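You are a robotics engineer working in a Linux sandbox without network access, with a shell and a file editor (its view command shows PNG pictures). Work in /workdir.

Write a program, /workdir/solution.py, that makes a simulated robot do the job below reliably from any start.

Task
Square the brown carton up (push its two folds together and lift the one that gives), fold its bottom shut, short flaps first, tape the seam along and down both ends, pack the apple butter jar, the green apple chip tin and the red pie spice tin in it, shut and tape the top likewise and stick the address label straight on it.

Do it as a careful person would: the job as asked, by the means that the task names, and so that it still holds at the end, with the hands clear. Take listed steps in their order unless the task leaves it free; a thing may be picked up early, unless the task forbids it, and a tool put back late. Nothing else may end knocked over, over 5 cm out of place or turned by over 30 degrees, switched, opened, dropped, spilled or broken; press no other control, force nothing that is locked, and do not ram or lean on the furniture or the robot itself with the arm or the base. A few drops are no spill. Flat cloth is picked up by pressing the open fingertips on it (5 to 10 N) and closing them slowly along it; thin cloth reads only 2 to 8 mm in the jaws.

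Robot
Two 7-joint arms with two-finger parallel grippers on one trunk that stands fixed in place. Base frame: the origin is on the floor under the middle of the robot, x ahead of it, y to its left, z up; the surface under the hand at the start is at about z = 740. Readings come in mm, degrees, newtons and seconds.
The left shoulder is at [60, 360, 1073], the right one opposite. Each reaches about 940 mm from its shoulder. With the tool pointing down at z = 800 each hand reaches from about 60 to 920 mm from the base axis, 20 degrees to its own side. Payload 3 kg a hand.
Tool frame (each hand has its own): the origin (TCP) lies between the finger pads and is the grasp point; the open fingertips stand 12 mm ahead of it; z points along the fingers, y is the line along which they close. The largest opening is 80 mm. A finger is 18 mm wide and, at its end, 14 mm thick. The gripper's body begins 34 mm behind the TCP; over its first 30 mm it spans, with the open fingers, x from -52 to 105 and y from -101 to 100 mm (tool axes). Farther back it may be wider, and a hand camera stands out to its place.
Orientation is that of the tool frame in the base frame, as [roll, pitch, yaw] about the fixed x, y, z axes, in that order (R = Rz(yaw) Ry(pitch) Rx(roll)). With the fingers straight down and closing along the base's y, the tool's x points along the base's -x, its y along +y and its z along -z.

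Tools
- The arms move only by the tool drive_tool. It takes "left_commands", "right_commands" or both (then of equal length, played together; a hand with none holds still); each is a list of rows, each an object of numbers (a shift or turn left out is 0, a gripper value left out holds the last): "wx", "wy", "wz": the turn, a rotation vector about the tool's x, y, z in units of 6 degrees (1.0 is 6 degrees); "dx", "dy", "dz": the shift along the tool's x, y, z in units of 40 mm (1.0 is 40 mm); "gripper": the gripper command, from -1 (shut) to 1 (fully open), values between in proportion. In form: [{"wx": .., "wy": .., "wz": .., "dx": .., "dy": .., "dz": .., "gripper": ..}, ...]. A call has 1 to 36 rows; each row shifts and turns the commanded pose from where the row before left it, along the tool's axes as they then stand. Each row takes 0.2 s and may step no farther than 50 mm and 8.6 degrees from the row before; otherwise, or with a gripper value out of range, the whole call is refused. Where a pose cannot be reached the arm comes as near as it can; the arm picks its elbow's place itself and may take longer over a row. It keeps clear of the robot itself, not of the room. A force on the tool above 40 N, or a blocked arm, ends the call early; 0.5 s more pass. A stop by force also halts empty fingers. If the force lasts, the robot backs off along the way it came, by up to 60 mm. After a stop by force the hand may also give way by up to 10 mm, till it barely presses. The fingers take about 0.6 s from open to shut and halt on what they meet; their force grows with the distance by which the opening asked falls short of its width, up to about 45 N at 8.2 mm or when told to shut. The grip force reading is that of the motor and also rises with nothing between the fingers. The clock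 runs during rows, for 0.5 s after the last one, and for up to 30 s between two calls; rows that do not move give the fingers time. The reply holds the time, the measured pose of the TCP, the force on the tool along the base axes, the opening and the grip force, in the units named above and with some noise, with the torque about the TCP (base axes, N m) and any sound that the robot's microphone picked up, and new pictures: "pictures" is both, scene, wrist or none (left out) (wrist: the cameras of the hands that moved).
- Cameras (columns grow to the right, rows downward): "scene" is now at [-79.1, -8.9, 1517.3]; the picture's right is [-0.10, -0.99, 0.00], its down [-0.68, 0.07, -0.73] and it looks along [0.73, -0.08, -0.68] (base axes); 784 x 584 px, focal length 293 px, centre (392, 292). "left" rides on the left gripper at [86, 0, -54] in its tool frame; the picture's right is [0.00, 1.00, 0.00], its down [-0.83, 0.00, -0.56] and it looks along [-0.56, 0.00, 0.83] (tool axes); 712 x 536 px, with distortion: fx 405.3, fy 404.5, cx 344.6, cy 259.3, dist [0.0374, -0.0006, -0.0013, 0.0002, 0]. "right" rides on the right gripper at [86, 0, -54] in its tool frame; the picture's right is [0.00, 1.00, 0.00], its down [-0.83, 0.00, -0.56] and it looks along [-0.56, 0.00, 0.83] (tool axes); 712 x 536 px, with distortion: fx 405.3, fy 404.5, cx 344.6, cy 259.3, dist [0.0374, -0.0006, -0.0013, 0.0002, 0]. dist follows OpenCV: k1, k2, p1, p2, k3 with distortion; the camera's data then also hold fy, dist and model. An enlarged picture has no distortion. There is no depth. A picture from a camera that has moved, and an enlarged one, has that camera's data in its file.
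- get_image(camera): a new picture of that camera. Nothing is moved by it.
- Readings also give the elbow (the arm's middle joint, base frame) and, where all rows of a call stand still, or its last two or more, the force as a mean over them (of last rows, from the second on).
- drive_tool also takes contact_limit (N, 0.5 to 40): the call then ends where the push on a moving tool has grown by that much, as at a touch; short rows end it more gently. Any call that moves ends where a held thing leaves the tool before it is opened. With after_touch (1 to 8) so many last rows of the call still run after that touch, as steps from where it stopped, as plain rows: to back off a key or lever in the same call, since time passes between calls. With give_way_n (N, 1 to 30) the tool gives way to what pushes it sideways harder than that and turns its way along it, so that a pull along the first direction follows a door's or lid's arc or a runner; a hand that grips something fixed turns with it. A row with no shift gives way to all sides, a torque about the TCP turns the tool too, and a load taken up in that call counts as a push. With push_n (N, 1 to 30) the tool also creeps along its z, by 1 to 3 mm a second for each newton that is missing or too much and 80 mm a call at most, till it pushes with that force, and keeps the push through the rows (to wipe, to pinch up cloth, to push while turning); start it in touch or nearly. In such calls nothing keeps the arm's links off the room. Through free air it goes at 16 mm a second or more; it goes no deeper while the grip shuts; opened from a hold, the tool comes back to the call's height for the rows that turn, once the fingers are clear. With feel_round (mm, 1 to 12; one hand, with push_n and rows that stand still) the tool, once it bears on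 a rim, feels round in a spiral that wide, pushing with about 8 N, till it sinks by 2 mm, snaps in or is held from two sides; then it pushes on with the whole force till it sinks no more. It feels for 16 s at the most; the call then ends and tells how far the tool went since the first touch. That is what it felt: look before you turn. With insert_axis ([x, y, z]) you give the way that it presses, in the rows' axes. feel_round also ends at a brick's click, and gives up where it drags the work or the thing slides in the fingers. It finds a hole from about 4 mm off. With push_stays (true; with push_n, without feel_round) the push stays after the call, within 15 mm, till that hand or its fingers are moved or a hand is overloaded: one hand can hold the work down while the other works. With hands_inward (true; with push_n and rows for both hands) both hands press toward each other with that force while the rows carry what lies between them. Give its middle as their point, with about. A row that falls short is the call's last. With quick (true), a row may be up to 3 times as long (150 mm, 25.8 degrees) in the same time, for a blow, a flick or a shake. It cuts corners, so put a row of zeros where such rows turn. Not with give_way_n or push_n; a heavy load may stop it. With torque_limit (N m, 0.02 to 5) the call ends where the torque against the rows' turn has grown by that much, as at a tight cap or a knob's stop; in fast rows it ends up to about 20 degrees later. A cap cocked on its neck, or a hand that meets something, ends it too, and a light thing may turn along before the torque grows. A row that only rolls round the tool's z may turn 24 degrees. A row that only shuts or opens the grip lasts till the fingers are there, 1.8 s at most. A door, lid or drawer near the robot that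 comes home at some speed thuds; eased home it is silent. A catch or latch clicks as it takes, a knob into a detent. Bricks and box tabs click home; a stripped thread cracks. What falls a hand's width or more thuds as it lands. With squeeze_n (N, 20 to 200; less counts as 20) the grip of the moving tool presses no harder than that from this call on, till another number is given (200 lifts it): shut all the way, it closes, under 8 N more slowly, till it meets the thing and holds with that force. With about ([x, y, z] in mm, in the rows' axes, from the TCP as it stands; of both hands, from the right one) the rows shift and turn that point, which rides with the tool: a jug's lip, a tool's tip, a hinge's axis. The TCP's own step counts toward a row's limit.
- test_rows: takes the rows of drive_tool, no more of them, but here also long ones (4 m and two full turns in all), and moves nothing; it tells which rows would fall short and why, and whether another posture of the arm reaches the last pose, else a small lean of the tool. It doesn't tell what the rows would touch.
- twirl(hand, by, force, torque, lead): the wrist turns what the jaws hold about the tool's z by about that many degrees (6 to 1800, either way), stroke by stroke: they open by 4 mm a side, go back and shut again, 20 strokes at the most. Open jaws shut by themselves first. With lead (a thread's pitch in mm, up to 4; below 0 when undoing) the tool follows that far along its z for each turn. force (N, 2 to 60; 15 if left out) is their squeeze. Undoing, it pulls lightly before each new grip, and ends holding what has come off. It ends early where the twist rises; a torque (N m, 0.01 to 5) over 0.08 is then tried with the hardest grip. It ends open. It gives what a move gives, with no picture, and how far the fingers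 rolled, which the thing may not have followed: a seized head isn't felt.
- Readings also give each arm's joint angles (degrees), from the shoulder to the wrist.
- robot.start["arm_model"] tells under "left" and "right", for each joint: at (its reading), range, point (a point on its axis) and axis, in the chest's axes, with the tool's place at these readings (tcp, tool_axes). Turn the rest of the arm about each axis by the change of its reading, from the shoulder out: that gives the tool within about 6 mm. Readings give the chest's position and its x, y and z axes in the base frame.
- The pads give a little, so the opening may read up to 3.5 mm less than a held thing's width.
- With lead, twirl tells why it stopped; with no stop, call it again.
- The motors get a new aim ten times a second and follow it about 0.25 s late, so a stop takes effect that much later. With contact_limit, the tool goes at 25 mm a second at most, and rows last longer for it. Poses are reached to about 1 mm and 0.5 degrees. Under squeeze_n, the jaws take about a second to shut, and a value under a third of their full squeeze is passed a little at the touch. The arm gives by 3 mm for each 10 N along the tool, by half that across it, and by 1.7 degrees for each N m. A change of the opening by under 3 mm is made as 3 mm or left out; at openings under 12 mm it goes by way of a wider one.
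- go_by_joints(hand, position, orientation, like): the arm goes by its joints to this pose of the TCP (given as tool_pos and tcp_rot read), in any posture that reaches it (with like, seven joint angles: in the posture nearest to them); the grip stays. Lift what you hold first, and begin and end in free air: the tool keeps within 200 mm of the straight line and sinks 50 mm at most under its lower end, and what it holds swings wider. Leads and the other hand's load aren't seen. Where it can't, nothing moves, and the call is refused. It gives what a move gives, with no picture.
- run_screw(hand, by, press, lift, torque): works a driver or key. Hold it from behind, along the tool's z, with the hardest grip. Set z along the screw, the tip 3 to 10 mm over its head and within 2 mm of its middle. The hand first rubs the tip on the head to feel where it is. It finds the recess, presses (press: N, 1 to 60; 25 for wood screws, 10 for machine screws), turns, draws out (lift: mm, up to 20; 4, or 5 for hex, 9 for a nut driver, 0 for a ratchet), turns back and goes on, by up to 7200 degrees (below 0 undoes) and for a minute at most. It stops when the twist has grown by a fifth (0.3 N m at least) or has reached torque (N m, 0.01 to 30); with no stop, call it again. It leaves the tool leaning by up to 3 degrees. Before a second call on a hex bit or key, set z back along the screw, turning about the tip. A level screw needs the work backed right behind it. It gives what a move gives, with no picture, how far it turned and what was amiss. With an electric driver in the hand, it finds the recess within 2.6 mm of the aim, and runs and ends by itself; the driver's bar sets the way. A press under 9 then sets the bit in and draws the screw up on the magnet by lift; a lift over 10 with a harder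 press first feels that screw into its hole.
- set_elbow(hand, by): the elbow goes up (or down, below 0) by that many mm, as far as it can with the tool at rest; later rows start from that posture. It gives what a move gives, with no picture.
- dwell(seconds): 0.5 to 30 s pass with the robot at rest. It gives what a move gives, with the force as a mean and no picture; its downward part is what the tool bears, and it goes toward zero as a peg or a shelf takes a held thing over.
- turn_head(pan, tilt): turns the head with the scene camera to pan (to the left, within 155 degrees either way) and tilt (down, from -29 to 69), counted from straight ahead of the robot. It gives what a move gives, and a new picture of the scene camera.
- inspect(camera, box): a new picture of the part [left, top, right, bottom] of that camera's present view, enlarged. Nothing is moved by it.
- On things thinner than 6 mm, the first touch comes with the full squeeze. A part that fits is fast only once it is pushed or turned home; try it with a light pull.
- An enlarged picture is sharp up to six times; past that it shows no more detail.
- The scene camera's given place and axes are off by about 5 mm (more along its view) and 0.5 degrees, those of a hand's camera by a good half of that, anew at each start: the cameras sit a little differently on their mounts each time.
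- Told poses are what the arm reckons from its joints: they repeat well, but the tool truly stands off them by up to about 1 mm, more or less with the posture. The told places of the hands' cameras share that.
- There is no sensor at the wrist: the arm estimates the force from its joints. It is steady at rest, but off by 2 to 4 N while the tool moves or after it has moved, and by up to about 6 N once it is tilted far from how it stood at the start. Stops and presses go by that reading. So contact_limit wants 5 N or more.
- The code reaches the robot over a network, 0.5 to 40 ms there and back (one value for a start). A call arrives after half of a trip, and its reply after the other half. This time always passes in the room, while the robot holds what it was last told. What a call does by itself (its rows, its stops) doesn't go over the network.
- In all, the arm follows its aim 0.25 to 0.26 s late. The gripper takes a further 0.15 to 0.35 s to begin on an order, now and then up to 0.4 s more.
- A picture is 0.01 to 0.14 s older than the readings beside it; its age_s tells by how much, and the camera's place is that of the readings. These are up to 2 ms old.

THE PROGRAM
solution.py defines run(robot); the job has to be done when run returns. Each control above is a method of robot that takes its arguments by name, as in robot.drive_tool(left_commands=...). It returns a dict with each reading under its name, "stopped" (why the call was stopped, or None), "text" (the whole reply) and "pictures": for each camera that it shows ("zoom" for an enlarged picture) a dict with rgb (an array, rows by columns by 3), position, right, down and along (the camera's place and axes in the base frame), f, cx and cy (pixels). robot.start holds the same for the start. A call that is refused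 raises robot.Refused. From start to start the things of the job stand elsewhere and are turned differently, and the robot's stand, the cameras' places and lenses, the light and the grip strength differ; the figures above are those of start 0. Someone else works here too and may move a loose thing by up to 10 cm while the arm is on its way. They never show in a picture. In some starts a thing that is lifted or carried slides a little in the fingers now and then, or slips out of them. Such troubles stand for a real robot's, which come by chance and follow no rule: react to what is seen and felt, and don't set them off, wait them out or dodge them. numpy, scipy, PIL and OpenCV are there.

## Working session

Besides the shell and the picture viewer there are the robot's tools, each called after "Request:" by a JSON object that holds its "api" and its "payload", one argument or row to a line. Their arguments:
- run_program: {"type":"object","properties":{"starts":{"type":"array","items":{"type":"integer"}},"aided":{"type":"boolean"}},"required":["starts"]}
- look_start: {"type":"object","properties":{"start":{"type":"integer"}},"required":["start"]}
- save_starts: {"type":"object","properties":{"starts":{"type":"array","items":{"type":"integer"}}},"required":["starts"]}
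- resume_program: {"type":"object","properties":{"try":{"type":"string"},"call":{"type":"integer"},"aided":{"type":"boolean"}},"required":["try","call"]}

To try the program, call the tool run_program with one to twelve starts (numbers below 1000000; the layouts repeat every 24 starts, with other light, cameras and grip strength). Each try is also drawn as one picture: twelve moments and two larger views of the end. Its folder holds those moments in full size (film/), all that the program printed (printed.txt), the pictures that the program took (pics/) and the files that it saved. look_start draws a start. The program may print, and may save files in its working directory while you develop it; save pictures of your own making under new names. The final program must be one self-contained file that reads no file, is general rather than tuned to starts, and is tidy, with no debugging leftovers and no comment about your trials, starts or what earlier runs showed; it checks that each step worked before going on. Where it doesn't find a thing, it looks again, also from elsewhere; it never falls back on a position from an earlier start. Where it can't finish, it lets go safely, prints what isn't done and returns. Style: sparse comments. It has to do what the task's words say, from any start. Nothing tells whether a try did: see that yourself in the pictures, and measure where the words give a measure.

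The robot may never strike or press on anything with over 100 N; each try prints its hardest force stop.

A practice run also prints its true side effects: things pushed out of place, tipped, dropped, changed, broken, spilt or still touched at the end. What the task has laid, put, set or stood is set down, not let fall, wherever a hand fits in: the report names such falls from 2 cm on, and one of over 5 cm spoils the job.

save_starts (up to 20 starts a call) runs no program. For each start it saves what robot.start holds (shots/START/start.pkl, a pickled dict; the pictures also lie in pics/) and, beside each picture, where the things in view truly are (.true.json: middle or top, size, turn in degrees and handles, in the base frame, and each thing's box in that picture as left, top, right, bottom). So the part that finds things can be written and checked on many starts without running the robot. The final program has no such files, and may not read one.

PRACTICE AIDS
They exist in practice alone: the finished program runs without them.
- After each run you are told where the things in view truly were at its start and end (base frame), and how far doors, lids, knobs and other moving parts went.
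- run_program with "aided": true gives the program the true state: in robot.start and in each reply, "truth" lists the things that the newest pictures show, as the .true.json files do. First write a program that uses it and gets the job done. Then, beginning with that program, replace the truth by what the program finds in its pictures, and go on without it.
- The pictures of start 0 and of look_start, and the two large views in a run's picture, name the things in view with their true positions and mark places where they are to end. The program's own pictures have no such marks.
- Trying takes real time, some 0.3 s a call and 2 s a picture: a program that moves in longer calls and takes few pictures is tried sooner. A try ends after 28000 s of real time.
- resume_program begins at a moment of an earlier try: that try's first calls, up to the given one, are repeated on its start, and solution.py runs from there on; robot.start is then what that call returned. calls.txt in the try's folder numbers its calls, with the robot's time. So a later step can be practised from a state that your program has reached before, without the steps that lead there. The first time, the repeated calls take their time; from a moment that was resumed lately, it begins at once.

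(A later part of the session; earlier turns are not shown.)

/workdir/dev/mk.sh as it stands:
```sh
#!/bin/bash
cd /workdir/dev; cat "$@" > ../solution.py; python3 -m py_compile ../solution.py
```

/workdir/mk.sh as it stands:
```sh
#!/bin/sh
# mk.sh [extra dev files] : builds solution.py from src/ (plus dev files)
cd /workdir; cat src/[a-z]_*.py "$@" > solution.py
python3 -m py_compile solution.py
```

```bash
cd /workdir && for r in 096_start165 096_start1044; do grep -B3 -A3 "held thing left" runs/$r/log.txt | cut -c1-170; echo; done; cat margins.py | head -20; python3 margins.py 096; grep -c "goods_inside" runs/096_start156/log.txt; ./mk.sh && cp -r src bak/src_097 && cp solution.py bak/solution_097.py && wc -l solution.py
```

```text
372 [811.0] drive hold_flaps:2045>hold_flaps:1504 |l p572.8,-9.0,918.7 F1.2,-0.1,0.2 o69.7 g0 q5,29,34,108,-21,49,46 
373 [812.9] drive hold_flaps:2045>hold_flaps:1506 |l p573.4,-8.9,871.4 F-0.8,-0.6,10.1 o69.5 g0 q7,34,31,108,-24,44,48 
374 [814.6] drive hold_flaps:2045>hold_flaps:1507 |l p573.7,-9.8,858.4 F-0.1,0.8,13.7 o68.9 g0 q7,35,30,108,-25,43,48 
375 [816.5] drive tape_seam:1643>run_tape:1565 |r p723.4,-441.4,926.9 F-1.1,-0.6,1.0 T-0.13,-0.08,0.15 o0.0 g32 q1,25,-8,111,7,31,-7 STOP stopped in row 5 (right hand): t
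376 [821.0] drive tape_seam:1645>leave_seam:1602 |l p451.4,448.7,1055.8 F0.6,-0.4,-1.2 T-0.16,0.03,0.02 o69.7 g0 q-25,-25,12,146,6,58,-18 
!! Trying again: stopped in row 5 (right hand): the held thing left the tool; the commanded pose is now the measured one
377 [822.8] drive run_stages:2033>let_go:716 |r p709.6,-439.9,984.5 F-1.2,-2.9,-1.0 o0.0 g31 q1,18,-9,112,5,37,-6 
378 [823.7] drive let_go:719>home:700 |l p450.0,449.7,1049.9 F0.7,-0.1,-0.4 o69.7 g0 q-25,-25,12,147,6,57,-18 
379 [826.0] drive let_go:719>home:700 |r p449.0,-450.0,1049.3 F1.3,-1.7,-0.2 o0.0 g32 q-2,-25,-11,147,-5,57,-9 

377 [809.6] drive take_gun:1455>grip_gun:1417 |r p702.7,-564.3,814.3 F-1.1,-3.1,2.3 o46.4 g0 q-10,39,-7,108,18,21,-23 
378 [812.4] drive take_gun:1455>grip_gun:1418 |r p702.8,-563.6,762.7 F-1.2,-2.1,4.2 o46.4 g0 q-12,45,-5,105,18,17,-24 
379 [814.0] drive take_gun:1455>grip_gun:1420 |r p702.4,-563.7,762.5 F-1.6,-2.2,3.9 o22.0 g44 q-11,45,-5,105,18,17,-23 
380 [815.4] drive tape_seam:1640>take_gun:1456 |r p703.2,-563.9,843.9 F-0.8,0.0,2.3 T0.13,-0.05,-0.19 o0.0 g32 q-10,35,-8,109,16,24,-21 STOP stopped in row 6 (right hand)
!! Trying again: stopped in row 6 (right hand): the held thing left the tool; the commanded pose is now the measured one
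381 [817.1] drive tape_seam:1640>let_go:716 |r p689.1,-562.7,902.5 F-0.2,-0.8,2.3 T0.21,0.12,0.07 o0.0 g32 q-8,27,-10,113,14,28,-20 
382 [819.9] drive let_go:719>home:700 |r p449.8,-450.9,1050.3 F0.0,-1.6,4.2 o0.0 g32 q-4,-25,-9,147,-4,57,-10 
383 [819.9] inspe search:789>zoom_across:751  [614.0, -58.0, 792.0] -178.0 90

import sys,glob,re,collections
M=collections.defaultdict(list)
for p in sys.argv[1:]:
  for f in glob.glob(f'runs/{p}*/log.txt'):
    for l in open(f):
        w=l.split()
        if w and w[0]=='margin': M[(w[1],w[2],w[4])].append((float(w[3]),f.split('/')[1].replace('_start','/')))
for k,v in sorted(M.items()):
    v.sort(); print(k,len(v),' '.join(f'{a:.2f}({r[4:]})' for a,r in v[:7]),'median %.2f'%v[len(v)//2][0])
('locate_lying>locate_box', 'card', '0.7') 12 0.73(1137) 0.84(1137) 0.93(1030) 0.93(1030) 1.00(1044) 1.00(1044) 1.00(1077) median 1.00
('locate_standing>locate_box', 'card', '0.7') 163 0.82(1137) 0.84(1077) 0.84(165) 0.85(1030) 0.85(165) 0.85(165) 0.85(165) median 0.94
('press_label>label_on_top', 'white', '0.6') 12 1.00(1030) 1.00(1030) 1.00(1044) 1.00(1044) 1.00(1077) 1.00(1077) 1.00(1137) median 1.00
('return_gun>locate_gun', 'red', '0.6') 6 0.97(1137) 0.99(1030) 0.99(1077) 1.00(1044) 1.00(156) 1.00(165) median 1.00
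('search>find_good', 'gold', '0.6') 36 1.00(1030) 1.00(1030) 1.00(1030) 1.00(1030) 1.00(1030) 1.00(1030) 1.00(1044) median 1.00
('search>find_good', 'green', '0.6') 42 1.00(1030) 1.00(1030) 1.00(1030) 1.00(1030) 1.00(1030) 1.00(1030) 1.00(1030) median 1.00
('search>find_good', 'red', '0.6') 48 1.00(1030) 1.00(1030) 1.00(1030) 1.00(1030) 1.00(1030) 1.00(1030) 1.00(1030) median 1.00
('search>find_gun', 'red', '0.6') 30 0.96(1030) 0.96(1030) 0.96(1030) 0.96(1044) 0.96(1044) 0.96(1044) 0.96(1044) median 0.96
('search>find_label', 'white', '0.6') 12 0.96(1030) 0.96(1030) 0.96(1077) 0.96(1077) 0.97(165) 0.97(165) 0.98(156) median 0.98
('take_gun>locate_gun', 'red', '0.6') 16 0.98(1030) 0.98(1137) 0.98(1137) 0.99(1030) 0.99(1077) 0.99(165) 0.99(165) median 1.00
('take_label>locate_label', 'white', '0.6') 6 0.96(1030) 0.98(1077) 0.98(156) 0.99(165) 1.00(1044) 1.00(1137) median 0.99
('taped12', 'x', '0.25') 24 0.44(1044) 0.54(1137) 0.55(1044) 0.55(1137) 0.63(1137) 0.71(1137) 0.79(156) median 0.90
('taped31', 'x', '0.08') 18 0.09(1030) 0.10(1030) 0.10(1030) 0.10(156) 0.10(156) 0.10(156) 0.12(1077) median 0.17
('white_on_feeder', 'x', '0.25') 12 0.00(1044) 0.00(1137) 0.01(165) 0.04(156) 0.05(1077) 0.07(1030) 0.53(1044) median 0.53
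3
1967 solution.py
```

Request:
{"api": "run_program", "payload": {
  "starts": [166,167,168,169,170,171,172,173,174,175,176,177]
}}

```text
start 166: the program ran to its end; ended at 990 s after 454 calls; force stops 0; side effects: none; picture: runs/097_start166/film.png
truly, at the start (base frame, mm): brown carton middle [587.0, 181.0, 742.0], turned -88.0 degrees; apple butter jar middle [789.0, 324.0, 773.0], turned 128.0 degrees; brown carton inside top [543.0, 180.0, 813.0], turned -88.0 degrees; green apple chip tin middle [836.0, 224.0, 775.0], turned 150.0 degrees; red pie spice tin middle [604.0, 394.0, 767.0], turned 114.0 degrees; address label middle [720.0, -196.0, 815.0], turned -84.0 degrees; brown carton back bottom flap middle [506.0, 38.0, 751.0], turned to 0.0 degrees (shut 90.0, open 0.0); brown carton back wall middle [592.0, 41.0, 751.0], turned to 178.0 degrees (shut 90.0, open 0.0); brown carton left bottom flap middle [504.0, 208.0, 748.0], turned to 0.0 degrees (shut 90.0, open 0.0); brown carton front bottom flap middle [501.0, 178.0, 742.0], turned to 0.0 degrees (shut 90.0, open 0.0); brown carton left wall middle [586.0, 211.0, 748.0], turned to 2.0 degrees (shut 90.0, open 0.0); brown carton back top flap middle [679.0, 45.0, 751.0], turned to 0.0 degrees (shut 90.0, open 0.0); brown carton left top flap middle [669.0, 214.0, 748.0], turned to 0.0 degrees (shut 90.0, open 0.0)
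truly, at the end (base frame, mm): brown carton middle [606.0, -59.0, 792.0], turned -177.0 degrees; address label middle [602.0, -12.0, 845.0], turned -87.0 degrees; red tape gun middle [695.0, -426.0, 769.0], turned 14.0 degrees
truly, parts that move: brown carton back bottom flap turns from 90 (shut) to 0 (open) degrees: 0 at the start, -11.2 to 90.3 on the way, 90 at the end; brown carton back wall turns from 90 (shut) to 0 (open) degrees: 178 at the start, 45 to 178 on the way, 90.1 at the end; brown carton left bottom flap turns from 90 (shut) to 0 (open) degrees: 0 at the start, 0 to 113 on the way, 89.7 at the end; brown carton front bottom flap turns from 90 (shut) to 0 (open) degrees: 0 at the start, -0.9 to 90.3 on the way, 90 at the end; brown carton left wall turns from 90 (shut) to 0 (open) degrees: 2 at the start, 2 to 135 on the way, 89.9 at the end; brown carton back top flap turns from 90 (shut) to 0 (open) degrees: 0 at the start, -97.2 to 90.3 on the way, 90.3 at the end; brown carton left top flap turns from 90 (shut) to 0 (open) degrees: 0 at the start, -5.7 to 107.9 on the way, 89.9 at the end; brown carton right bottom flap turns from 90 (shut) to 0 (open) degrees: -0 at the start, -0 to 112.3 on the way, 89.8 at the end
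The carton is packed, taped and labelled.

start 167: the program ran to its end; ended at 997 s after 454 calls; force stops 0; side effects: none; picture: runs/097_start167/film.png
truly, at the start (base frame, mm): brown carton middle [709.0, 43.0, 742.0], turned -78.0 degrees; apple butter jar middle [865.0, 303.0, 773.0], turned 65.0 degrees; brown carton inside top [666.0, 34.0, 813.0], turned -78.0 degrees; green apple chip tin middle [765.0, 343.0, 775.0], turned -168.0 degrees; red pie spice tin middle [555.0, 189.0, 767.0], turned -149.0 degrees; address label middle [632.0, -300.0, 815.0], turned -89.0 degrees; brown carton back bottom flap middle [654.0, -112.0, 751.0], turned to 0.0 degrees (shut 90.0, open 0.0); label feeder middle [658.0, -300.0, 777.0], turned -89.0 degrees; brown carton back wall middle [739.0, -93.0, 751.0], turned to 178.0 degrees (shut 90.0, open 0.0); brown carton front bottom flap middle [625.0, 25.0, 742.0], turned to 0.0 degrees (shut 90.0, open 0.0); brown carton left bottom flap middle [622.0, 55.0, 748.0], turned to 0.0 degrees (shut 90.0, open 0.0); brown carton back top flap middle [823.0, -75.0, 751.0], turned to 0.0 degrees (shut 90.0, open 0.0); brown carton left wall middle [703.0, 73.0, 748.0], turned to 2.0 degrees (shut 90.0, open 0.0); brown carton front top flap middle [794.0, 62.0, 742.0], turned to 0.0 degrees (shut 90.0, open 0.0); brown carton left top flap middle [783.0, 90.0, 748.0], turned to 0.0 degrees (shut 90.0, open 0.0)
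truly, at the end (base frame, mm): brown carton middle [614.0, -60.0, 792.0], turned -177.0 degrees; address label middle [610.0, -15.0, 845.0], turned -87.0 degrees; label feeder middle [658.0, -300.0, 777.0], turned -89.0 degrees; red tape gun middle [769.0, -477.0, 769.0], turned 6.0 degrees
truly, parts that move: brown carton back bottom flap turns from 90 (shut) to 0 (open) degrees: 0 at the start, -16.5 to 90.2 on the way, 90 at the end; brown carton back wall turns from 90 (shut) to 0 (open) degrees: 178 at the start, 45 to 178 on the way, 90.1 at the end; brown carton front bottom flap turns from 90 (shut) to 0 (open) degrees: 0 at the start, -0.6 to 90.2 on the way, 90 at the end; brown carton left bottom flap turns from 90 (shut) to 0 (open) degrees: 0 at the start, 0 to 112.1 on the way, 89.7 at the end; brown carton back top flap turns from 90 (shut) to 0 (open) degrees: 0 at the start, -97.6 to 90.3 on the way, 90.3 at the end; brown carton left wall turns from 90 (shut) to 0 (open) degrees: 2 at the start, 2 to 135 on the way, 89.9 at the end; brown carton front top flap turns from 90 (shut) to 0 (open) degrees: 0 at the start, -96.8 to 90.3 on the way, 90.3 at the end; brown carton left top flap turns from 90 (shut) to 0 (open) degrees: 0 at the start, -10.8 to 108.1 on the way, 90 at the end
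The carton is packed, taped and labelled.

start 168: the program ran to its end; ended at 1025 s after 466 calls; force stops 0; side effects: none; picture: runs/097_start168/film.png
truly, at the start (base frame, mm): brown carton middle [646.0, -33.0, 742.0], turned -85.0 degrees; apple butter jar middle [726.0, 272.0, 773.0], turned 1.0 degrees; brown carton inside top [601.0, -38.0, 813.0], turned -85.0 degrees; green apple chip tin middle [732.0, 158.0, 775.0], turned -71.0 degrees; red pie spice tin middle [810.0, 46.0, 767.0], turned 113.0 degrees; address label middle [626.0, -371.0, 815.0], turned -71.0 degrees; brown carton back bottom flap middle [573.0, -181.0, 751.0], turned to 0.0 degrees (shut 90.0, open 0.0); brown carton back wall middle [659.0, -173.0, 751.0], turned to 178.0 degrees (shut 90.0, open 0.0); label feeder middle [650.0, -362.0, 777.0], turned -71.0 degrees; brown carton back top flap middle [745.0, -164.0, 751.0], turned to 0.0 degrees (shut 90.0, open 0.0); brown carton front bottom flap middle [560.0, -42.0, 742.0], turned to 0.0 degrees (shut 90.0, open 0.0); brown carton left bottom flap middle [561.0, -11.0, 748.0], turned to 0.0 degrees (shut 90.0, open 0.0); brown carton left wall middle [643.0, -3.0, 748.0], turned to 2.0 degrees (shut 90.0, open 0.0); brown carton front top flap middle [731.0, -25.0, 742.0], turned to 0.0 degrees (shut 90.0, open 0.0); brown carton left top flap middle [725.0, 5.0, 748.0], turned to 0.0 degrees (shut 90.0, open 0.0); red tape gun middle [732.0, -526.0, 769.0], turned -7.0 degrees
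truly, at the end (base frame, mm): brown carton middle [609.0, -57.0, 792.0], turned -179.0 degrees; address label middle [611.0, -13.0, 845.0], turned -89.0 degrees; label feeder middle [650.0, -362.0, 777.0], turned -71.0 degrees; red tape gun middle [731.0, -533.0, 769.0], turned -7.0 degrees
truly, parts that move: brown carton back bottom flap turns from 90 (shut) to 0 (open) degrees: 0 at the start, -14.1 to 90.3 on the way, 90 at the end; brown carton back wall turns from 90 (shut) to 0 (open) degrees: 178 at the start, 45 to 178 on the way, 90.1 at the end; brown carton back top flap turns from 90 (shut) to 0 (open) degrees: 0 at the start, -97 to 90.1 on the way, 90 at the end; brown carton front bottom flap turns from 90 (shut) to 0 (open) degrees: 0 at the start, -0.5 to 90.3 on the way, 90 at the end; brown carton left bottom flap turns from 90 (shut) to 0 (open) degrees: 0 at the start, 0 to 112.9 on the way, 89.7 at the end; brown carton left wall turns from 90 (shut) to 0 (open) degrees: 2 at the start, 2 to 135 on the way, 89.9 at the end; brown carton front top flap turns from 90 (shut) to 0 (open) degrees: 0 at the start, -97.7 to 90.1 on the way, 90 at the end; brown carton left top flap turns from 90 (shut) to 0 (open) degrees: 0 at the start, -8.1 to 107.4 on the way, 89.7 at the end
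The carton is packed, taped and labelled.

start 169: the program ran to its end; ended at 1034 s after 469 calls; force stops 0; side effects: none; picture: runs/097_start169/film.png
truly, at the start (base frame, mm): brown carton middle [730.0, -40.0, 742.0], turned -90.0 degrees; apple butter jar middle [653.0, 194.0, 773.0], turned -56.0 degrees; brown carton inside top [685.0, -40.0, 813.0], turned -90.0 degrees; green apple chip tin middle [687.0, 276.0, 775.0], turned 80.0 degrees; red pie spice tin middle [719.0, 100.0, 767.0], turned -21.0 degrees; address label middle [650.0, -390.0, 815.0], turned -90.0 degrees; brown carton back bottom flap middle [644.0, -180.0, 751.0], turned to 0.0 degrees (shut 90.0, open 0.0); brown carton right bottom flap middle [648.0, -210.0, 744.0], turned to -0.0 degrees (shut 90.0, open 0.0); label feeder middle [676.0, -390.0, 777.0], turned -90.0 degrees; brown carton back wall middle [730.0, -180.0, 751.0], turned to 178.0 degrees (shut 90.0, open 0.0); brown carton front bottom flap middle [644.0, -40.0, 742.0], turned to 0.0 degrees (shut 90.0, open 0.0); brown carton left bottom flap middle [648.0, -10.0, 748.0], turned to 0.0 degrees (shut 90.0, open 0.0); brown carton left wall middle [730.0, -10.0, 748.0], turned to 2.0 degrees (shut 90.0, open 0.0); brown carton back top flap middle [816.0, -180.0, 751.0], turned to 0.0 degrees (shut 90.0, open 0.0); brown carton front top flap middle [816.0, -40.0, 742.0], turned to 0.0 degrees (shut 90.0, open 0.0); brown carton left top flap middle [812.0, -10.0, 748.0], turned to 0.0 degrees (shut 90.0, open 0.0)
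truly, at the end (base frame, mm): brown carton middle [638.0, -84.0, 792.0], turned 177.0 degrees; address label middle [638.0, -41.0, 845.0], turned -92.0 degrees; label feeder middle [676.0, -390.0, 777.0], turned -90.0 degrees
truly, parts that move: brown carton back bottom flap turns from 90 (shut) to 0 (open) degrees: 0 at the start, -16.5 to 90.3 on the way, 90 at the end; brown carton right bottom flap turns from 90 (shut) to 0 (open) degrees: -0 at the start, -0 to 111.7 on the way, 89.8 at the end; brown carton back wall turns from 90 (shut) to 0 (open) degrees: 178 at the start, 45 to 178 on the way, 90.1 at the end; brown carton front bottom flap turns from 90 (shut) to 0 (open) degrees: 0 at the start, -0.3 to 90.3 on the way, 90 at the end; brown carton left bottom flap turns from 90 (shut) to 0 (open) degrees: 0 at the start, 0 to 112.5 on the way, 89.7 at the end; brown carton left wall turns from 90 (shut) to 0 (open) degrees: 2 at the start, 2 to 135 on the way, 89.9 at the end; brown carton back top flap turns from 90 (shut) to 0 (open) degrees: 0 at the start, -97.3 to 90.2 on the way, 90.2 at the end; brown carton front top flap turns from 90 (shut) to 0 (open) degrees: 0 at the start, -95.9 to 90.2 on the way, 90.2 at the end
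The carton is packed, taped and labelled.

start 170: the program ran to its end; ended at 1012 s after 468 calls; force stops 0; side effects: none; picture: runs/097_start170/film.png
truly, at the start (base frame, mm): brown carton middle [658.0, 50.0, 742.0], turned -65.0 degrees; apple butter jar middle [588.0, 221.0, 773.0], turned -140.0 degrees; brown carton inside top [618.0, 32.0, 813.0], turned -65.0 degrees; green apple chip tin middle [638.0, 328.0, 775.0], turned 119.0 degrees; red pie spice tin middle [732.0, 236.0, 767.0], turned 157.0 degrees; address label middle [673.0, -275.0, 815.0], turned -77.0 degrees; brown carton back bottom flap middle [638.0, -113.0, 751.0], turned to 0.0 degrees (shut 90.0, open 0.0); label feeder middle [698.0, -269.0, 777.0], turned -77.0 degrees; brown carton front bottom flap middle [580.0, 15.0, 742.0], turned to 0.0 degrees (shut 90.0, open 0.0); brown carton left bottom flap middle [571.0, 44.0, 748.0], turned to 0.0 degrees (shut 90.0, open 0.0); brown carton back wall middle [716.0, -77.0, 751.0], turned to 178.0 degrees (shut 90.0, open 0.0); brown carton left wall middle [646.0, 78.0, 748.0], turned to 2.0 degrees (shut 90.0, open 0.0); brown carton back top flap middle [795.0, -41.0, 751.0], turned to 0.0 degrees (shut 90.0, open 0.0); brown carton left top flap middle [721.0, 112.0, 748.0], turned to 0.0 degrees (shut 90.0, open 0.0)
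truly, at the end (base frame, mm): brown carton middle [608.0, -64.0, 792.0], turned -179.0 degrees; address label middle [604.0, -21.0, 845.0], turned -89.0 degrees; label feeder middle [698.0, -269.0, 777.0], turned -77.0 degrees
truly, parts that move: brown carton back bottom flap turns from 90 (shut) to 0 (open) degrees: 0 at the start, -14.7 to 90.2 on the way, 90 at the end; brown carton front bottom flap turns from 90 (shut) to 0 (open) degrees: 0 at the start, -0.2 to 90.1 on the way, 90 at the end; brown carton left bottom flap turns from 90 (shut) to 0 (open) degrees: 0 at the start, 0 to 110.7 on the way, 89.7 at the end; brown carton back wall turns from 90 (shut) to 0 (open) degrees: 178 at the start, 45 to 178 on the way, 90.1 at the end; brown carton left wall turns from 90 (shut) to 0 (open) degrees: 2 at the start, 2 to 135 on the way, 89.9 at the end; brown carton back top flap turns from 90 (shut) to 0 (open) degrees: 0 at the start, -95.4 to 90.3 on the way, 90.1 at the end; brown carton left top flap turns from 90 (shut) to 0 (open) degrees: 0 at the start, -8.2 to 107.3 on the way, 89.9 at the end; brown carton right bottom flap turns from 90 (shut) to 0 (open) degrees: -0 at the start, -0 to 112.3 on the way, 89.7 at the end
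The carton is packed, taped and labelled.

start 171: the program ran to its end; ended at 1002 s after 464 calls; force stops 0; side effects: none; picture: runs/097_start171/film.png
truly, at the start (base frame, mm): brown carton middle [680.0, 110.0, 742.0], turned -90.0 degrees; apple butter jar middle [656.0, 328.0, 773.0], turned -22.0 degrees; brown carton inside top [635.0, 110.0, 813.0], turned -90.0 degrees; green apple chip tin middle [789.0, 412.0, 775.0], turned -95.0 degrees; red pie spice tin middle [800.0, 318.0, 767.0], turned -48.0 degrees; address label middle [600.0, -240.0, 815.0], turned -90.0 degrees; label feeder middle [626.0, -240.0, 777.0], turned -90.0 degrees; brown carton back wall middle [680.0, -30.0, 751.0], turned to 178.0 degrees (shut 90.0, open 0.0); brown carton right bottom flap middle [598.0, -60.0, 744.0], turned to -0.0 degrees (shut 90.0, open 0.0); brown carton back bottom flap middle [594.0, -30.0, 751.0], turned to 0.0 degrees (shut 90.0, open 0.0); brown carton back top flap middle [766.0, -30.0, 751.0], turned to 0.0 degrees (shut 90.0, open 0.0); brown carton left bottom flap middle [598.0, 140.0, 748.0], turned to 0.0 degrees (shut 90.0, open 0.0); brown carton front bottom flap middle [594.0, 110.0, 742.0], turned to 0.0 degrees (shut 90.0, open 0.0); brown carton left wall middle [680.0, 140.0, 748.0], turned to 2.0 degrees (shut 90.0, open 0.0); red tape gun middle [729.0, -376.0, 769.0], turned 10.0 degrees; brown carton front top flap middle [766.0, 110.0, 742.0], turned to 0.0 degrees (shut 90.0, open 0.0)
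truly, at the end (base frame, mm): brown carton middle [611.0, -59.0, 792.0], turned -179.0 degrees; address label middle [608.0, -15.0, 845.0], turned -89.0 degrees; label feeder middle [626.0, -240.0, 777.0], turned -90.0 degrees; red tape gun middle [728.0, -386.0, 769.0], turned 10.0 degrees
truly, parts that move: brown carton back wall turns from 90 (shut) to 0 (open) degrees: 178 at the start, 45 to 178 on the way, 90.1 at the end; brown carton right bottom flap turns from 90 (shut) to 0 (open) degrees: -0 at the start, -0 to 111.7 on the way, 89.7 at the end; brown carton back bottom flap turns from 90 (shut) to 0 (open) degrees: 0 at the start, -12.2 to 90.3 on the way, 90 at the end; brown carton back top flap turns from 90 (shut) to 0 (open) degrees: 0 at the start, -96.6 to 90.2 on the way, 90.1 at the end; brown carton left bottom flap turns from 90 (shut) to 0 (open) degrees: 0 at the start, 0 to 112 on the way, 89.7 at the end; brown carton front bottom flap turns from 90 (shut) to 0 (open) degrees: 0 at the start, -0.1 to 90.3 on the way, 90 at the end; brown carton left wall turns from 90 (shut) to 0 (open) degrees: 2 at the start, 2 to 135 on the way, 89.9 at the end; brown carton front top flap turns from 90 (shut) to 0 (open) degrees: 0 at the start, -97 to 90.3 on the way, 90.2 at the end
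The carton is packed, taped and labelled.

start 172: the program ran to its end; ended at 1154 s after 509 calls; force stops 0; side effects: none; picture: runs/097_start172/film.png
truly, at the start (base frame, mm): brown carton middle [699.0, -10.0, 742.0], turned -98.0 degrees; apple butter jar middle [664.0, 163.0, 773.0], turned 157.0 degrees; brown carton inside top [655.0, -3.0, 813.0], turned -98.0 degrees; green apple chip tin middle [726.0, 317.0, 775.0], turned 114.0 degrees; red pie spice tin middle [747.0, 179.0, 767.0], turned -142.0 degrees; address label middle [646.0, -312.0, 815.0], turned -94.0 degrees; brown carton back bottom flap middle [594.0, -136.0, 751.0], turned to 0.0 degrees (shut 90.0, open 0.0); label feeder middle [672.0, -314.0, 777.0], turned -94.0 degrees; brown carton back wall middle [680.0, -148.0, 751.0], turned to 178.0 degrees (shut 90.0, open 0.0); brown carton back top flap middle [765.0, -160.0, 751.0], turned to 0.0 degrees (shut 90.0, open 0.0); brown carton front bottom flap middle [614.0, 2.0, 742.0], turned to 0.0 degrees (shut 90.0, open 0.0); brown carton left bottom flap middle [622.0, 32.0, 748.0], turned to 0.0 degrees (shut 90.0, open 0.0); brown carton left wall middle [703.0, 20.0, 748.0], turned to 2.0 degrees (shut 90.0, open 0.0); brown carton front top flap middle [785.0, -21.0, 742.0], turned to 0.0 degrees (shut 90.0, open 0.0); brown carton left top flap middle [785.0, 9.0, 748.0], turned to 0.0 degrees (shut 90.0, open 0.0)
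truly, at the end (base frame, mm): brown carton middle [642.0, -88.0, 792.0], turned 178.0 degrees; address label middle [640.0, -43.0, 845.0], turned -92.0 degrees; label feeder middle [672.0, -314.0, 777.0], turned -94.0 degrees
truly, parts that move: brown carton back bottom flap turns from 90 (shut) to 0 (open) degrees: 0 at the start, -13.2 to 90.3 on the way, 90 at the end; brown carton back wall turns from 90 (shut) to 0 (open) degrees: 178 at the start, 45 to 178 on the way, 90.1 at the end; brown carton back top flap turns from 90 (shut) to 0 (open) degrees: 0 at the start, -95.5 to 90 on the way, 90 at the end; brown carton front bottom flap turns from 90 (shut) to 0 (open) degrees: 0 at the start, 0 to 90.3 on the way, 90 at the end; brown carton left bottom flap turns from 90 (shut) to 0 (open) degrees: 0 at the start, 0 to 111.4 on the way, 89.7 at the end; brown carton left wall turns from 90 (shut) to 0 (open) degrees: 2 at the start, 2 to 135 on the way, 89.9 at the end; brown carton front top flap turns from 90 (shut) to 0 (open) degrees: 0 at the start, -96.3 to 90 on the way, 90 at the end; brown carton left top flap turns from 90 (shut) to 0 (open) degrees: 0 at the start, -7.2 to 108.1 on the way, 89.7 at the end
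Trying again: the tape does not run along the seam and down both ends
The carton is packed, taped and labelled.

start 173: the program ran to its end; ended at 1040 s after 476 calls; force stops 0; side effects: none; picture: runs/097_start173/film.png
truly, at the start (base frame, mm): apple butter jar middle [683.0, 303.0, 773.0], turned 45.0 degrees; brown carton inside top [772.0, 41.0, 813.0], turned 172.0 degrees; green apple chip tin middle [787.0, 392.0, 775.0], turned -169.0 degrees; red pie spice tin middle [829.0, 176.0, 767.0], turned 45.0 degrees; address label middle [600.0, -240.0, 815.0], turned -90.0 degrees; label feeder middle [626.0, -240.0, 777.0], turned -90.0 degrees; brown carton back top flap middle [616.0, -70.0, 751.0], turned to 0.0 degrees (shut 90.0, open 0.0); brown carton right top flap middle [586.0, -62.0, 744.0], turned to -0.0 degrees (shut 90.0, open 0.0); brown carton front top flap middle [754.0, -89.0, 742.0], turned to 0.0 degrees (shut 90.0, open 0.0); red tape gun middle [729.0, -376.0, 769.0], turned 10.0 degrees; brown carton back wall middle [627.0, 15.0, 751.0], turned to 178.0 degrees (shut 90.0, open 0.0); brown carton right wall middle [597.0, 19.0, 744.0], turned to 2.0 degrees (shut 90.0, open 0.0); brown carton left top flap middle [785.0, -89.0, 748.0], turned to 0.0 degrees (shut 90.0, open 0.0); brown carton right bottom flap middle [608.0, 101.0, 744.0], turned to -0.0 degrees (shut 90.0, open 0.0); brown carton back bottom flap middle [639.0, 101.0, 751.0], turned to 0.0 degrees (shut 90.0, open 0.0); brown carton left wall middle [796.0, -7.0, 748.0], turned to 2.0 degrees (shut 90.0, open 0.0)
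truly, at the end (base frame, mm): brown carton middle [616.0, -64.0, 792.0], turned -177.0 degrees; address label middle [611.0, -24.0, 845.0], turned -87.0 degrees; label feeder middle [626.0, -240.0, 777.0], turned -90.0 degrees; red tape gun middle [727.0, -391.0, 769.0], turned 10.0 degrees
truly, parts that move: brown carton back top flap turns from 90 (shut) to 0 (open) degrees: 0 at the start, -95.7 to 90.1 on the way, 90.1 at the end; brown carton right top flap turns from 90 (shut) to 0 (open) degrees: -0 at the start, -0 to 106.7 on the way, 89.9 at the end; brown carton front top flap turns from 90 (shut) to 0 (open) degrees: 0 at the start, -97 to 90.3 on the way, 90.2 at the end; brown carton back wall turns from 90 (shut) to 0 (open) degrees: 178 at the start, 45 to 178 on the way, 90.2 at the end; brown carton right wall turns from 90 (shut) to 0 (open) degrees: 2 at the start, 2 to 91.4 on the way, 89.8 at the end; brown carton left top flap turns from 90 (shut) to 0 (open) degrees: 0 at the start, -5.6 to 104.7 on the way, 89.9 at the end; brown carton right bottom flap turns from 90 (shut) to 0 (open) degrees: -0 at the start, -0 to 113.4 on the way, 89.8 at the end; brown carton back bottom flap turns from 90 (shut) to 0 (open) degrees: 0 at the start, -10.4 to 90.3 on the way, 90 at the end
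The carton is packed, taped and labelled.

start 174: the program ran to its end; ended at 1034 s after 475 calls; force stops 0; side effects: none; picture: runs/097_start174/film.png
truly, at the start (base frame, mm): brown carton middle [648.0, 80.0, 742.0], turned -72.0 degrees; apple butter jar middle [591.0, 297.0, 773.0], turned 178.0 degrees; brown carton inside top [606.0, 66.0, 813.0], turned -72.0 degrees; green apple chip tin middle [807.0, 351.0, 775.0], turned -105.0 degrees; red pie spice tin middle [728.0, 383.0, 767.0], turned 83.0 degrees; address label middle [542.0, -258.0, 815.0], turned -107.0 degrees; label feeder middle [566.0, -266.0, 777.0], turned -107.0 degrees; brown carton left bottom flap middle [560.0, 83.0, 748.0], turned to 0.0 degrees (shut 90.0, open 0.0); brown carton left wall middle [639.0, 108.0, 748.0], turned to 2.0 degrees (shut 90.0, open 0.0); brown carton back bottom flap middle [609.0, -80.0, 751.0], turned to 0.0 degrees (shut 90.0, open 0.0); brown carton left top flap middle [717.0, 134.0, 748.0], turned to 0.0 degrees (shut 90.0, open 0.0); brown carton back wall middle [691.0, -53.0, 751.0], turned to 178.0 degrees (shut 90.0, open 0.0); brown carton front bottom flap middle [566.0, 53.0, 742.0], turned to 0.0 degrees (shut 90.0, open 0.0); brown carton front top flap middle [730.0, 107.0, 742.0], turned to 0.0 degrees (shut 90.0, open 0.0); brown carton back top flap middle [774.0, -26.0, 751.0], turned to 0.0 degrees (shut 90.0, open 0.0); red tape gun middle [722.0, -434.0, 769.0], turned -12.0 degrees
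truly, at the end (base frame, mm): brown carton middle [608.0, -58.0, 792.0], turned -177.0 degrees; address label middle [605.0, -15.0, 845.0], turned -87.0 degrees; label feeder middle [566.0, -266.0, 777.0], turned -107.0 degrees; red tape gun middle [721.0, -436.0, 769.0], turned -12.0 degrees
truly, parts that move: brown carton left bottom flap turns from 90 (shut) to 0 (open) degrees: 0 at the start, 0 to 111.4 on the way, 89.7 at the end; brown carton left wall turns from 90 (shut) to 0 (open) degrees: 2 at the start, 2 to 135 on the way, 89.9 at the end; brown carton back bottom flap turns from 90 (shut) to 0 (open) degrees: 0 at the start, -13.6 to 90.2 on the way, 90 at the end; brown carton left top flap turns from 90 (shut) to 0 (open) degrees: 0 at the start, -7.9 to 105.7 on the way, 89.9 at the end; brown carton back wall turns from 90 (shut) to 0 (open) degrees: 178 at the start, 45 to 178 on the way, 90.1 at the end; brown carton front bottom flap turns from 90 (shut) to 0 (open) degrees: 0 at the start, -0.4 to 90.2 on the way, 90 at the end; brown carton front top flap turns from 90 (shut) to 0 (open) degrees: 0 at the start, -96.6 to 90.2 on the way, 90.2 at the end; brown carton back top flap turns from 90 (shut) to 0 (open) degrees: 0 at the start, -97.2 to 90.3 on the way, 90.2 at the end
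Trying again: the apple butter jar is not where it was
Trying again: stopped in row 5 (left hand): the held thing left the tool; the commanded pose is now the measured one
The carton is packed, taped and labelled.

start 175: the program ran to its end; ended at 990 s after 452 calls; force stops 0; side effects: none; picture: runs/097_start175/film.png
truly, at the start (base frame, mm): brown carton middle [697.0, 163.0, 742.0], turned -79.0 degrees; apple butter jar middle [721.0, 322.0, 773.0], turned -121.0 degrees; brown carton inside top [653.0, 155.0, 813.0], turned -79.0 degrees; green apple chip tin middle [851.0, 395.0, 775.0], turned -155.0 degrees; red pie spice tin middle [554.0, 312.0, 767.0], turned -173.0 degrees; address label middle [579.0, -167.0, 815.0], turned -86.0 degrees; label feeder middle [605.0, -166.0, 777.0], turned -86.0 degrees; brown carton back bottom flap middle [638.0, 10.0, 751.0], turned to 0.0 degrees (shut 90.0, open 0.0); brown carton back wall middle [723.0, 26.0, 751.0], turned to 178.0 degrees (shut 90.0, open 0.0); brown carton front bottom flap middle [612.0, 148.0, 742.0], turned to 0.0 degrees (shut 90.0, open 0.0); brown carton back top flap middle [808.0, 42.0, 751.0], turned to 0.0 degrees (shut 90.0, open 0.0); brown carton left bottom flap middle [611.0, 178.0, 748.0], turned to 0.0 degrees (shut 90.0, open 0.0); red tape gun middle [786.0, -341.0, 769.0], turned -1.0 degrees; brown carton left wall middle [692.0, 193.0, 748.0], turned to 2.0 degrees (shut 90.0, open 0.0)
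truly, at the end (base frame, mm): brown carton middle [610.0, -40.0, 792.0], turned -179.0 degrees; address label middle [608.0, 4.0, 845.0], turned -89.0 degrees; label feeder middle [605.0, -166.0, 777.0], turned -86.0 degrees
truly, parts that move: brown carton back bottom flap turns from 90 (shut) to 0 (open) degrees: 0 at the start, -10.6 to 90.2 on the way, 90 at the end; brown carton back wall turns from 90 (shut) to 0 (open) degrees: 178 at the start, 45 to 178 on the way, 90.1 at the end; brown carton front bottom flap turns from 90 (shut) to 0 (open) degrees: 0 at the start, -0.9 to 90.3 on the way, 90 at the end; brown carton back top flap turns from 90 (shut) to 0 (open) degrees: 0 at the start, -96.1 to 90.1 on the way, 90.1 at the end; brown carton left bottom flap turns from 90 (shut) to 0 (open) degrees: 0 at the start, 0 to 110.5 on the way, 89.7 at the end; brown carton left wall turns from 90 (shut) to 0 (open) degrees: 2 at the start, 2 to 135 on the way, 89.9 at the end; brown carton right bottom flap turns from 90 (shut) to 0 (open) degrees: -0 at the start, -0 to 111.5 on the way, 89.7 at the end; brown carton left top flap turns from 90 (shut) to 0 (open) degrees: 0 at the start, -5.9 to 106.8 on the way, 89.9 at the end
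The carton is packed, taped and labelled.

start 176: the program ran to its end; ended at 1029 s after 456 calls; force stops 0; side effects: none; picture: runs/097_start176/film.png
truly, at the start (base frame, mm): brown carton middle [676.0, 35.0, 742.0], turned -95.0 degrees; apple butter jar middle [713.0, 202.0, 773.0], turned -156.0 degrees; brown carton inside top [631.0, 38.0, 813.0], turned -95.0 degrees; green apple chip tin middle [920.0, 117.0, 775.0], turned 140.0 degrees; red pie spice tin middle [721.0, 314.0, 767.0], turned 102.0 degrees; address label middle [704.0, -290.0, 815.0], turned -91.0 degrees; brown carton right bottom flap middle [579.0, -128.0, 744.0], turned to -0.0 degrees (shut 90.0, open 0.0); brown carton back bottom flap middle [578.0, -97.0, 751.0], turned to 0.0 degrees (shut 90.0, open 0.0); brown carton back wall middle [664.0, -105.0, 751.0], turned to 178.0 degrees (shut 90.0, open 0.0); label feeder middle [730.0, -290.0, 777.0], turned -91.0 degrees; brown carton left bottom flap middle [596.0, 72.0, 748.0], turned to 0.0 degrees (shut 90.0, open 0.0); brown carton left wall middle [678.0, 65.0, 748.0], turned to 2.0 degrees (shut 90.0, open 0.0); brown carton front bottom flap middle [590.0, 42.0, 742.0], turned to 0.0 degrees (shut 90.0, open 0.0); brown carton back top flap middle [750.0, -112.0, 751.0], turned to 0.0 degrees (shut 90.0, open 0.0); brown carton left top flap middle [760.0, 57.0, 748.0], turned to 0.0 degrees (shut 90.0, open 0.0)
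truly, at the end (base frame, mm): brown carton middle [638.0, -86.0, 792.0], turned 178.0 degrees; address label middle [639.0, -43.0, 845.0], turned -93.0 degrees; label feeder middle [730.0, -290.0, 777.0], turned -91.0 degrees
truly, parts that move: brown carton right bottom flap turns from 90 (shut) to 0 (open) degrees: -0 at the start, -0 to 112.4 on the way, 89.7 at the end; brown carton back bottom flap turns from 90 (shut) to 0 (open) degrees: 0 at the start, -15.1 to 90.2 on the way, 90 at the end; brown carton back wall turns from 90 (shut) to 0 (open) degrees: 178 at the start, 45 to 178 on the way, 90.1 at the end; brown carton left bottom flap turns from 90 (shut) to 0 (open) degrees: 0 at the start, 0 to 110.7 on the way, 89.7 at the end; brown carton left wall turns from 90 (shut) to 0 (open) degrees: 2 at the start, 2 to 135 on the way, 89.9 at the end; brown carton front bottom flap turns from 90 (shut) to 0 (open) degrees: 0 at the start, 0 to 90.2 on the way, 90 at the end; brown carton back top flap turns from 90 (shut) to 0 (open) degrees: 0 at the start, -98.8 to 90.3 on the way, 90.3 at the end; brown carton left top flap turns from 90 (shut) to 0 (open) degrees: 0 at the start, -8.9 to 108.2 on the way, 89.9 at the end
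The carton is packed, taped and labelled.

start 177: the program ran to its end; ended at 1016 s after 473 calls; force stops 0; side effects: none; picture: runs/097_start177/film.png
truly, at the start (base frame, mm): brown carton middle [608.0, 5.0, 742.0], turned -96.0 degrees; apple butter jar middle [306.0, -37.0, 773.0], turned 36.0 degrees; brown carton inside top [564.0, 9.0, 813.0], turned -96.0 degrees; green apple chip tin middle [480.0, 324.0, 775.0], turned -75.0 degrees; red pie spice tin middle [359.0, 152.0, 767.0], turned -9.0 degrees; address label middle [331.0, -328.0, 815.0], turned -113.0 degrees; brown carton back wall middle [594.0, -134.0, 751.0], turned to 178.0 degrees (shut 90.0, open 0.0); brown carton back top flap middle [680.0, -143.0, 751.0], turned to 0.0 degrees (shut 90.0, open 0.0); brown carton back bottom flap middle [508.0, -126.0, 751.0], turned to 0.0 degrees (shut 90.0, open 0.0); leaflet middle [837.0, -36.0, 873.0], turned -95.0 degrees; brown carton front top flap middle [694.0, -4.0, 742.0], turned to 0.0 degrees (shut 90.0, open 0.0); brown carton left bottom flap middle [529.0, 43.0, 748.0], turned to 0.0 degrees (shut 90.0, open 0.0); label feeder middle [355.0, -338.0, 777.0], turned -113.0 degrees; brown carton left wall middle [611.0, 35.0, 748.0], turned to 2.0 degrees (shut 90.0, open 0.0); brown carton left top flap middle [693.0, 27.0, 748.0], turned to 0.0 degrees (shut 90.0, open 0.0); brown carton front bottom flap middle [522.0, 14.0, 742.0], turned to 0.0 degrees (shut 90.0, open 0.0)
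truly, at the end (base frame, mm): brown carton middle [537.0, 7.0, 792.0], turned -169.0 degrees; address label middle [525.0, 49.0, 845.0], turned -79.0 degrees; label feeder middle [355.0, -338.0, 777.0], turned -113.0 degrees; red tape gun middle [539.0, -530.0, 769.0], turned 4.0 degrees; brown carton back top flap middle [516.0, 113.0, 843.0], turned to 90.2 degrees (shut 90.0, open 0.0); brown carton back wall middle [508.0, 148.0, 792.0], turned to 90.1 degrees (shut 90.0, open 0.0); brown carton left top flap middle [588.0, 91.0, 839.0], turned to 89.9 degrees (shut 90.0, open 0.0); brown carton right top flap middle [458.0, 64.0, 839.0], turned to 89.9 degrees (shut 90.0, open 0.0)
truly, parts that move: brown carton back wall turns from 90 (shut) to 0 (open) degrees: 178 at the start, 45 to 178 on the way, 90.1 at the end; brown carton back top flap turns from 90 (shut) to 0 (open) degrees: 0 at the start, -97.6 to 90.2 on the way, 90.2 at the end; brown carton back bottom flap turns from 90 (shut) to 0 (open) degrees: 0 at the start, -11 to 90.3 on the way, 90 at the end; brown carton front top flap turns from 90 (shut) to 0 (open) degrees: 0 at the start, -95.7 to 90.3 on the way, 90.2 at the end; brown carton left bottom flap turns from 90 (shut) to 0 (open) degrees: 0 at the start, 0 to 113.3 on the way, 89.7 at the end; brown carton left wall turns from 90 (shut) to 0 (open) degrees: 2 at the start, 2 to 135 on the way, 89.9 at the end; brown carton left top flap turns from 90 (shut) to 0 (open) degrees: 0 at the start, -4.8 to 105.8 on the way, 89.9 at the end; brown carton front bottom flap turns from 90 (shut) to 0 (open) degrees: 0 at the start, -0.3 to 90.3 on the way, 90 at the end
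Trying again: the apple butter jar is not where it was
The carton is packed, taped and labelled.
```

```bash
cd /workdir; ls runs | tail -15; cat runs/097_start172/printed.txt; ls runs/097_start172 runs/097_start172/pics | head -200
```

```text
096_start1137
096_start156
096_start165
097_start166
097_start167
097_start168
097_start169
097_start170
097_start171
097_start172
097_start173
097_start174
097_start175
097_start176
097_start177
Trying again: the tape does not run along the seam and down both ends
The carton is packed, taped and labelled.
runs/097_start172:
calls.txt
film
film.png
pics
printed.txt
solution.py

runs/097_start172/pics:
000_left.json
000_left.png
000_right.json
000_right.png
000_scene.json
000_scene.png
002_scene.json
002_scene.png
003_zoom.json
003_zoom.png
005_left.json
005_left.png
008_left.json
008_left.png
012_right.json
012_right.png
014_right.json
014_right.png
017_zoom.json
017_zoom.png
018_zoom.json
018_zoom.png
019_zoom.json
019_zoom.png
020_zoom.json
020_zoom.png
021_zoom.json
021_zoom.png
022_zoom.json
022_zoom.png
023_zoom.json
023_zoom.png
024_zoom.json
024_zoom.png
028_left.json
028_left.png
039_zoom.json
039_zoom.png
040_zoom.json
040_zoom.png
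041_zoom.json
041_zoom.png
045_left.json
045_left.png
056_zoom.json
056_zoom.png
057_zoom.json
057_zoom.png
058_zoom.json
058_zoom.png
062_left.json
062_left.png
073_zoom.json
073_zoom.png
074_zoom.json
074_zoom.png
075_zoom.json
075_zoom.png
076_zoom.json
076_zoom.png
085_zoom.json
085_zoom.png
094_zoom.json
094_zoom.png
120_zoom.json
120_zoom.png
121_zoom.json
121_zoom.png
132_zoom.json
132_zoom.png
133_zoom.json
133_zoom.png
136_left.json
136_left.png
145_zoom.json
145_zoom.png
147_left.json
147_left.png
157_zoom.json
157_zoom.png
159_left.json
159_left.png
171_zoom.json
171_zoom.png
173_left.json
173_left.png
181_zoom.json
181_zoom.png
183_left.json
183_left.png
185_zoom.json
185_zoom.png
187_left.json
187_left.png
190_zoom.json
190_zoom.png
192_right.json
192_right.png
236_zoom.json
236_zoom.png
238_left.json
238_left.png
243_left.json
243_left.png
246_zoom.json
246_zoom.png
248_left.json
248_left.png
250_zoom.json
250_zoom.png
252_left.json
252_left.png
265_zoom.json
265_zoom.png
267_left.json
267_left.png
270_zoom.json
270_zoom.png
272_left.json
272_left.png
284_zoom.json
284_zoom.png
286_left.json
286_left.png
288_zoom.json
288_zoom.png
289_zoom.json
289_zoom.png
291_left.json
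291_left.png
296_zoom.json
296_zoom.png
297_zoom.json
297_zoom.png
298_zoom.json
298_zoom.png
299_zoom.json
299_zoom.png
300_zoom.json
300_zoom.png
304_left.json
304_left.png
314_left.json
314_left.png
318_zoom.json
318_zoom.png
319_zoom.json
319_zoom.png
320_zoom.json
320_zoom.png
323_left.json
323_left.png
333_left.json
333_left.png
335_zoom.json
335_zoom.png
336_zoom.json
336_zoom.png
340_left.json
340_left.png
350_left.json
350_left.png
353_zoom.json
353_zoom.png
358_zoom.json
358_zoom.png
359_zoom.json
359_zoom.png
361_left.json
361_left.png
369_zoom.json
369_zoom.png
371_left.json
371_left.png
380_zoom.json
380_zoom.png
382_left.json
382_left.png
393_zoom.json
393_zoom.png
395_left.json
395_left.png
402_zoom.json
402_zoom.png
404_left.json
404_left.png
407_zoom.json
407_zoom.png
409_left.json
409_left.png
411_zoom.json
```

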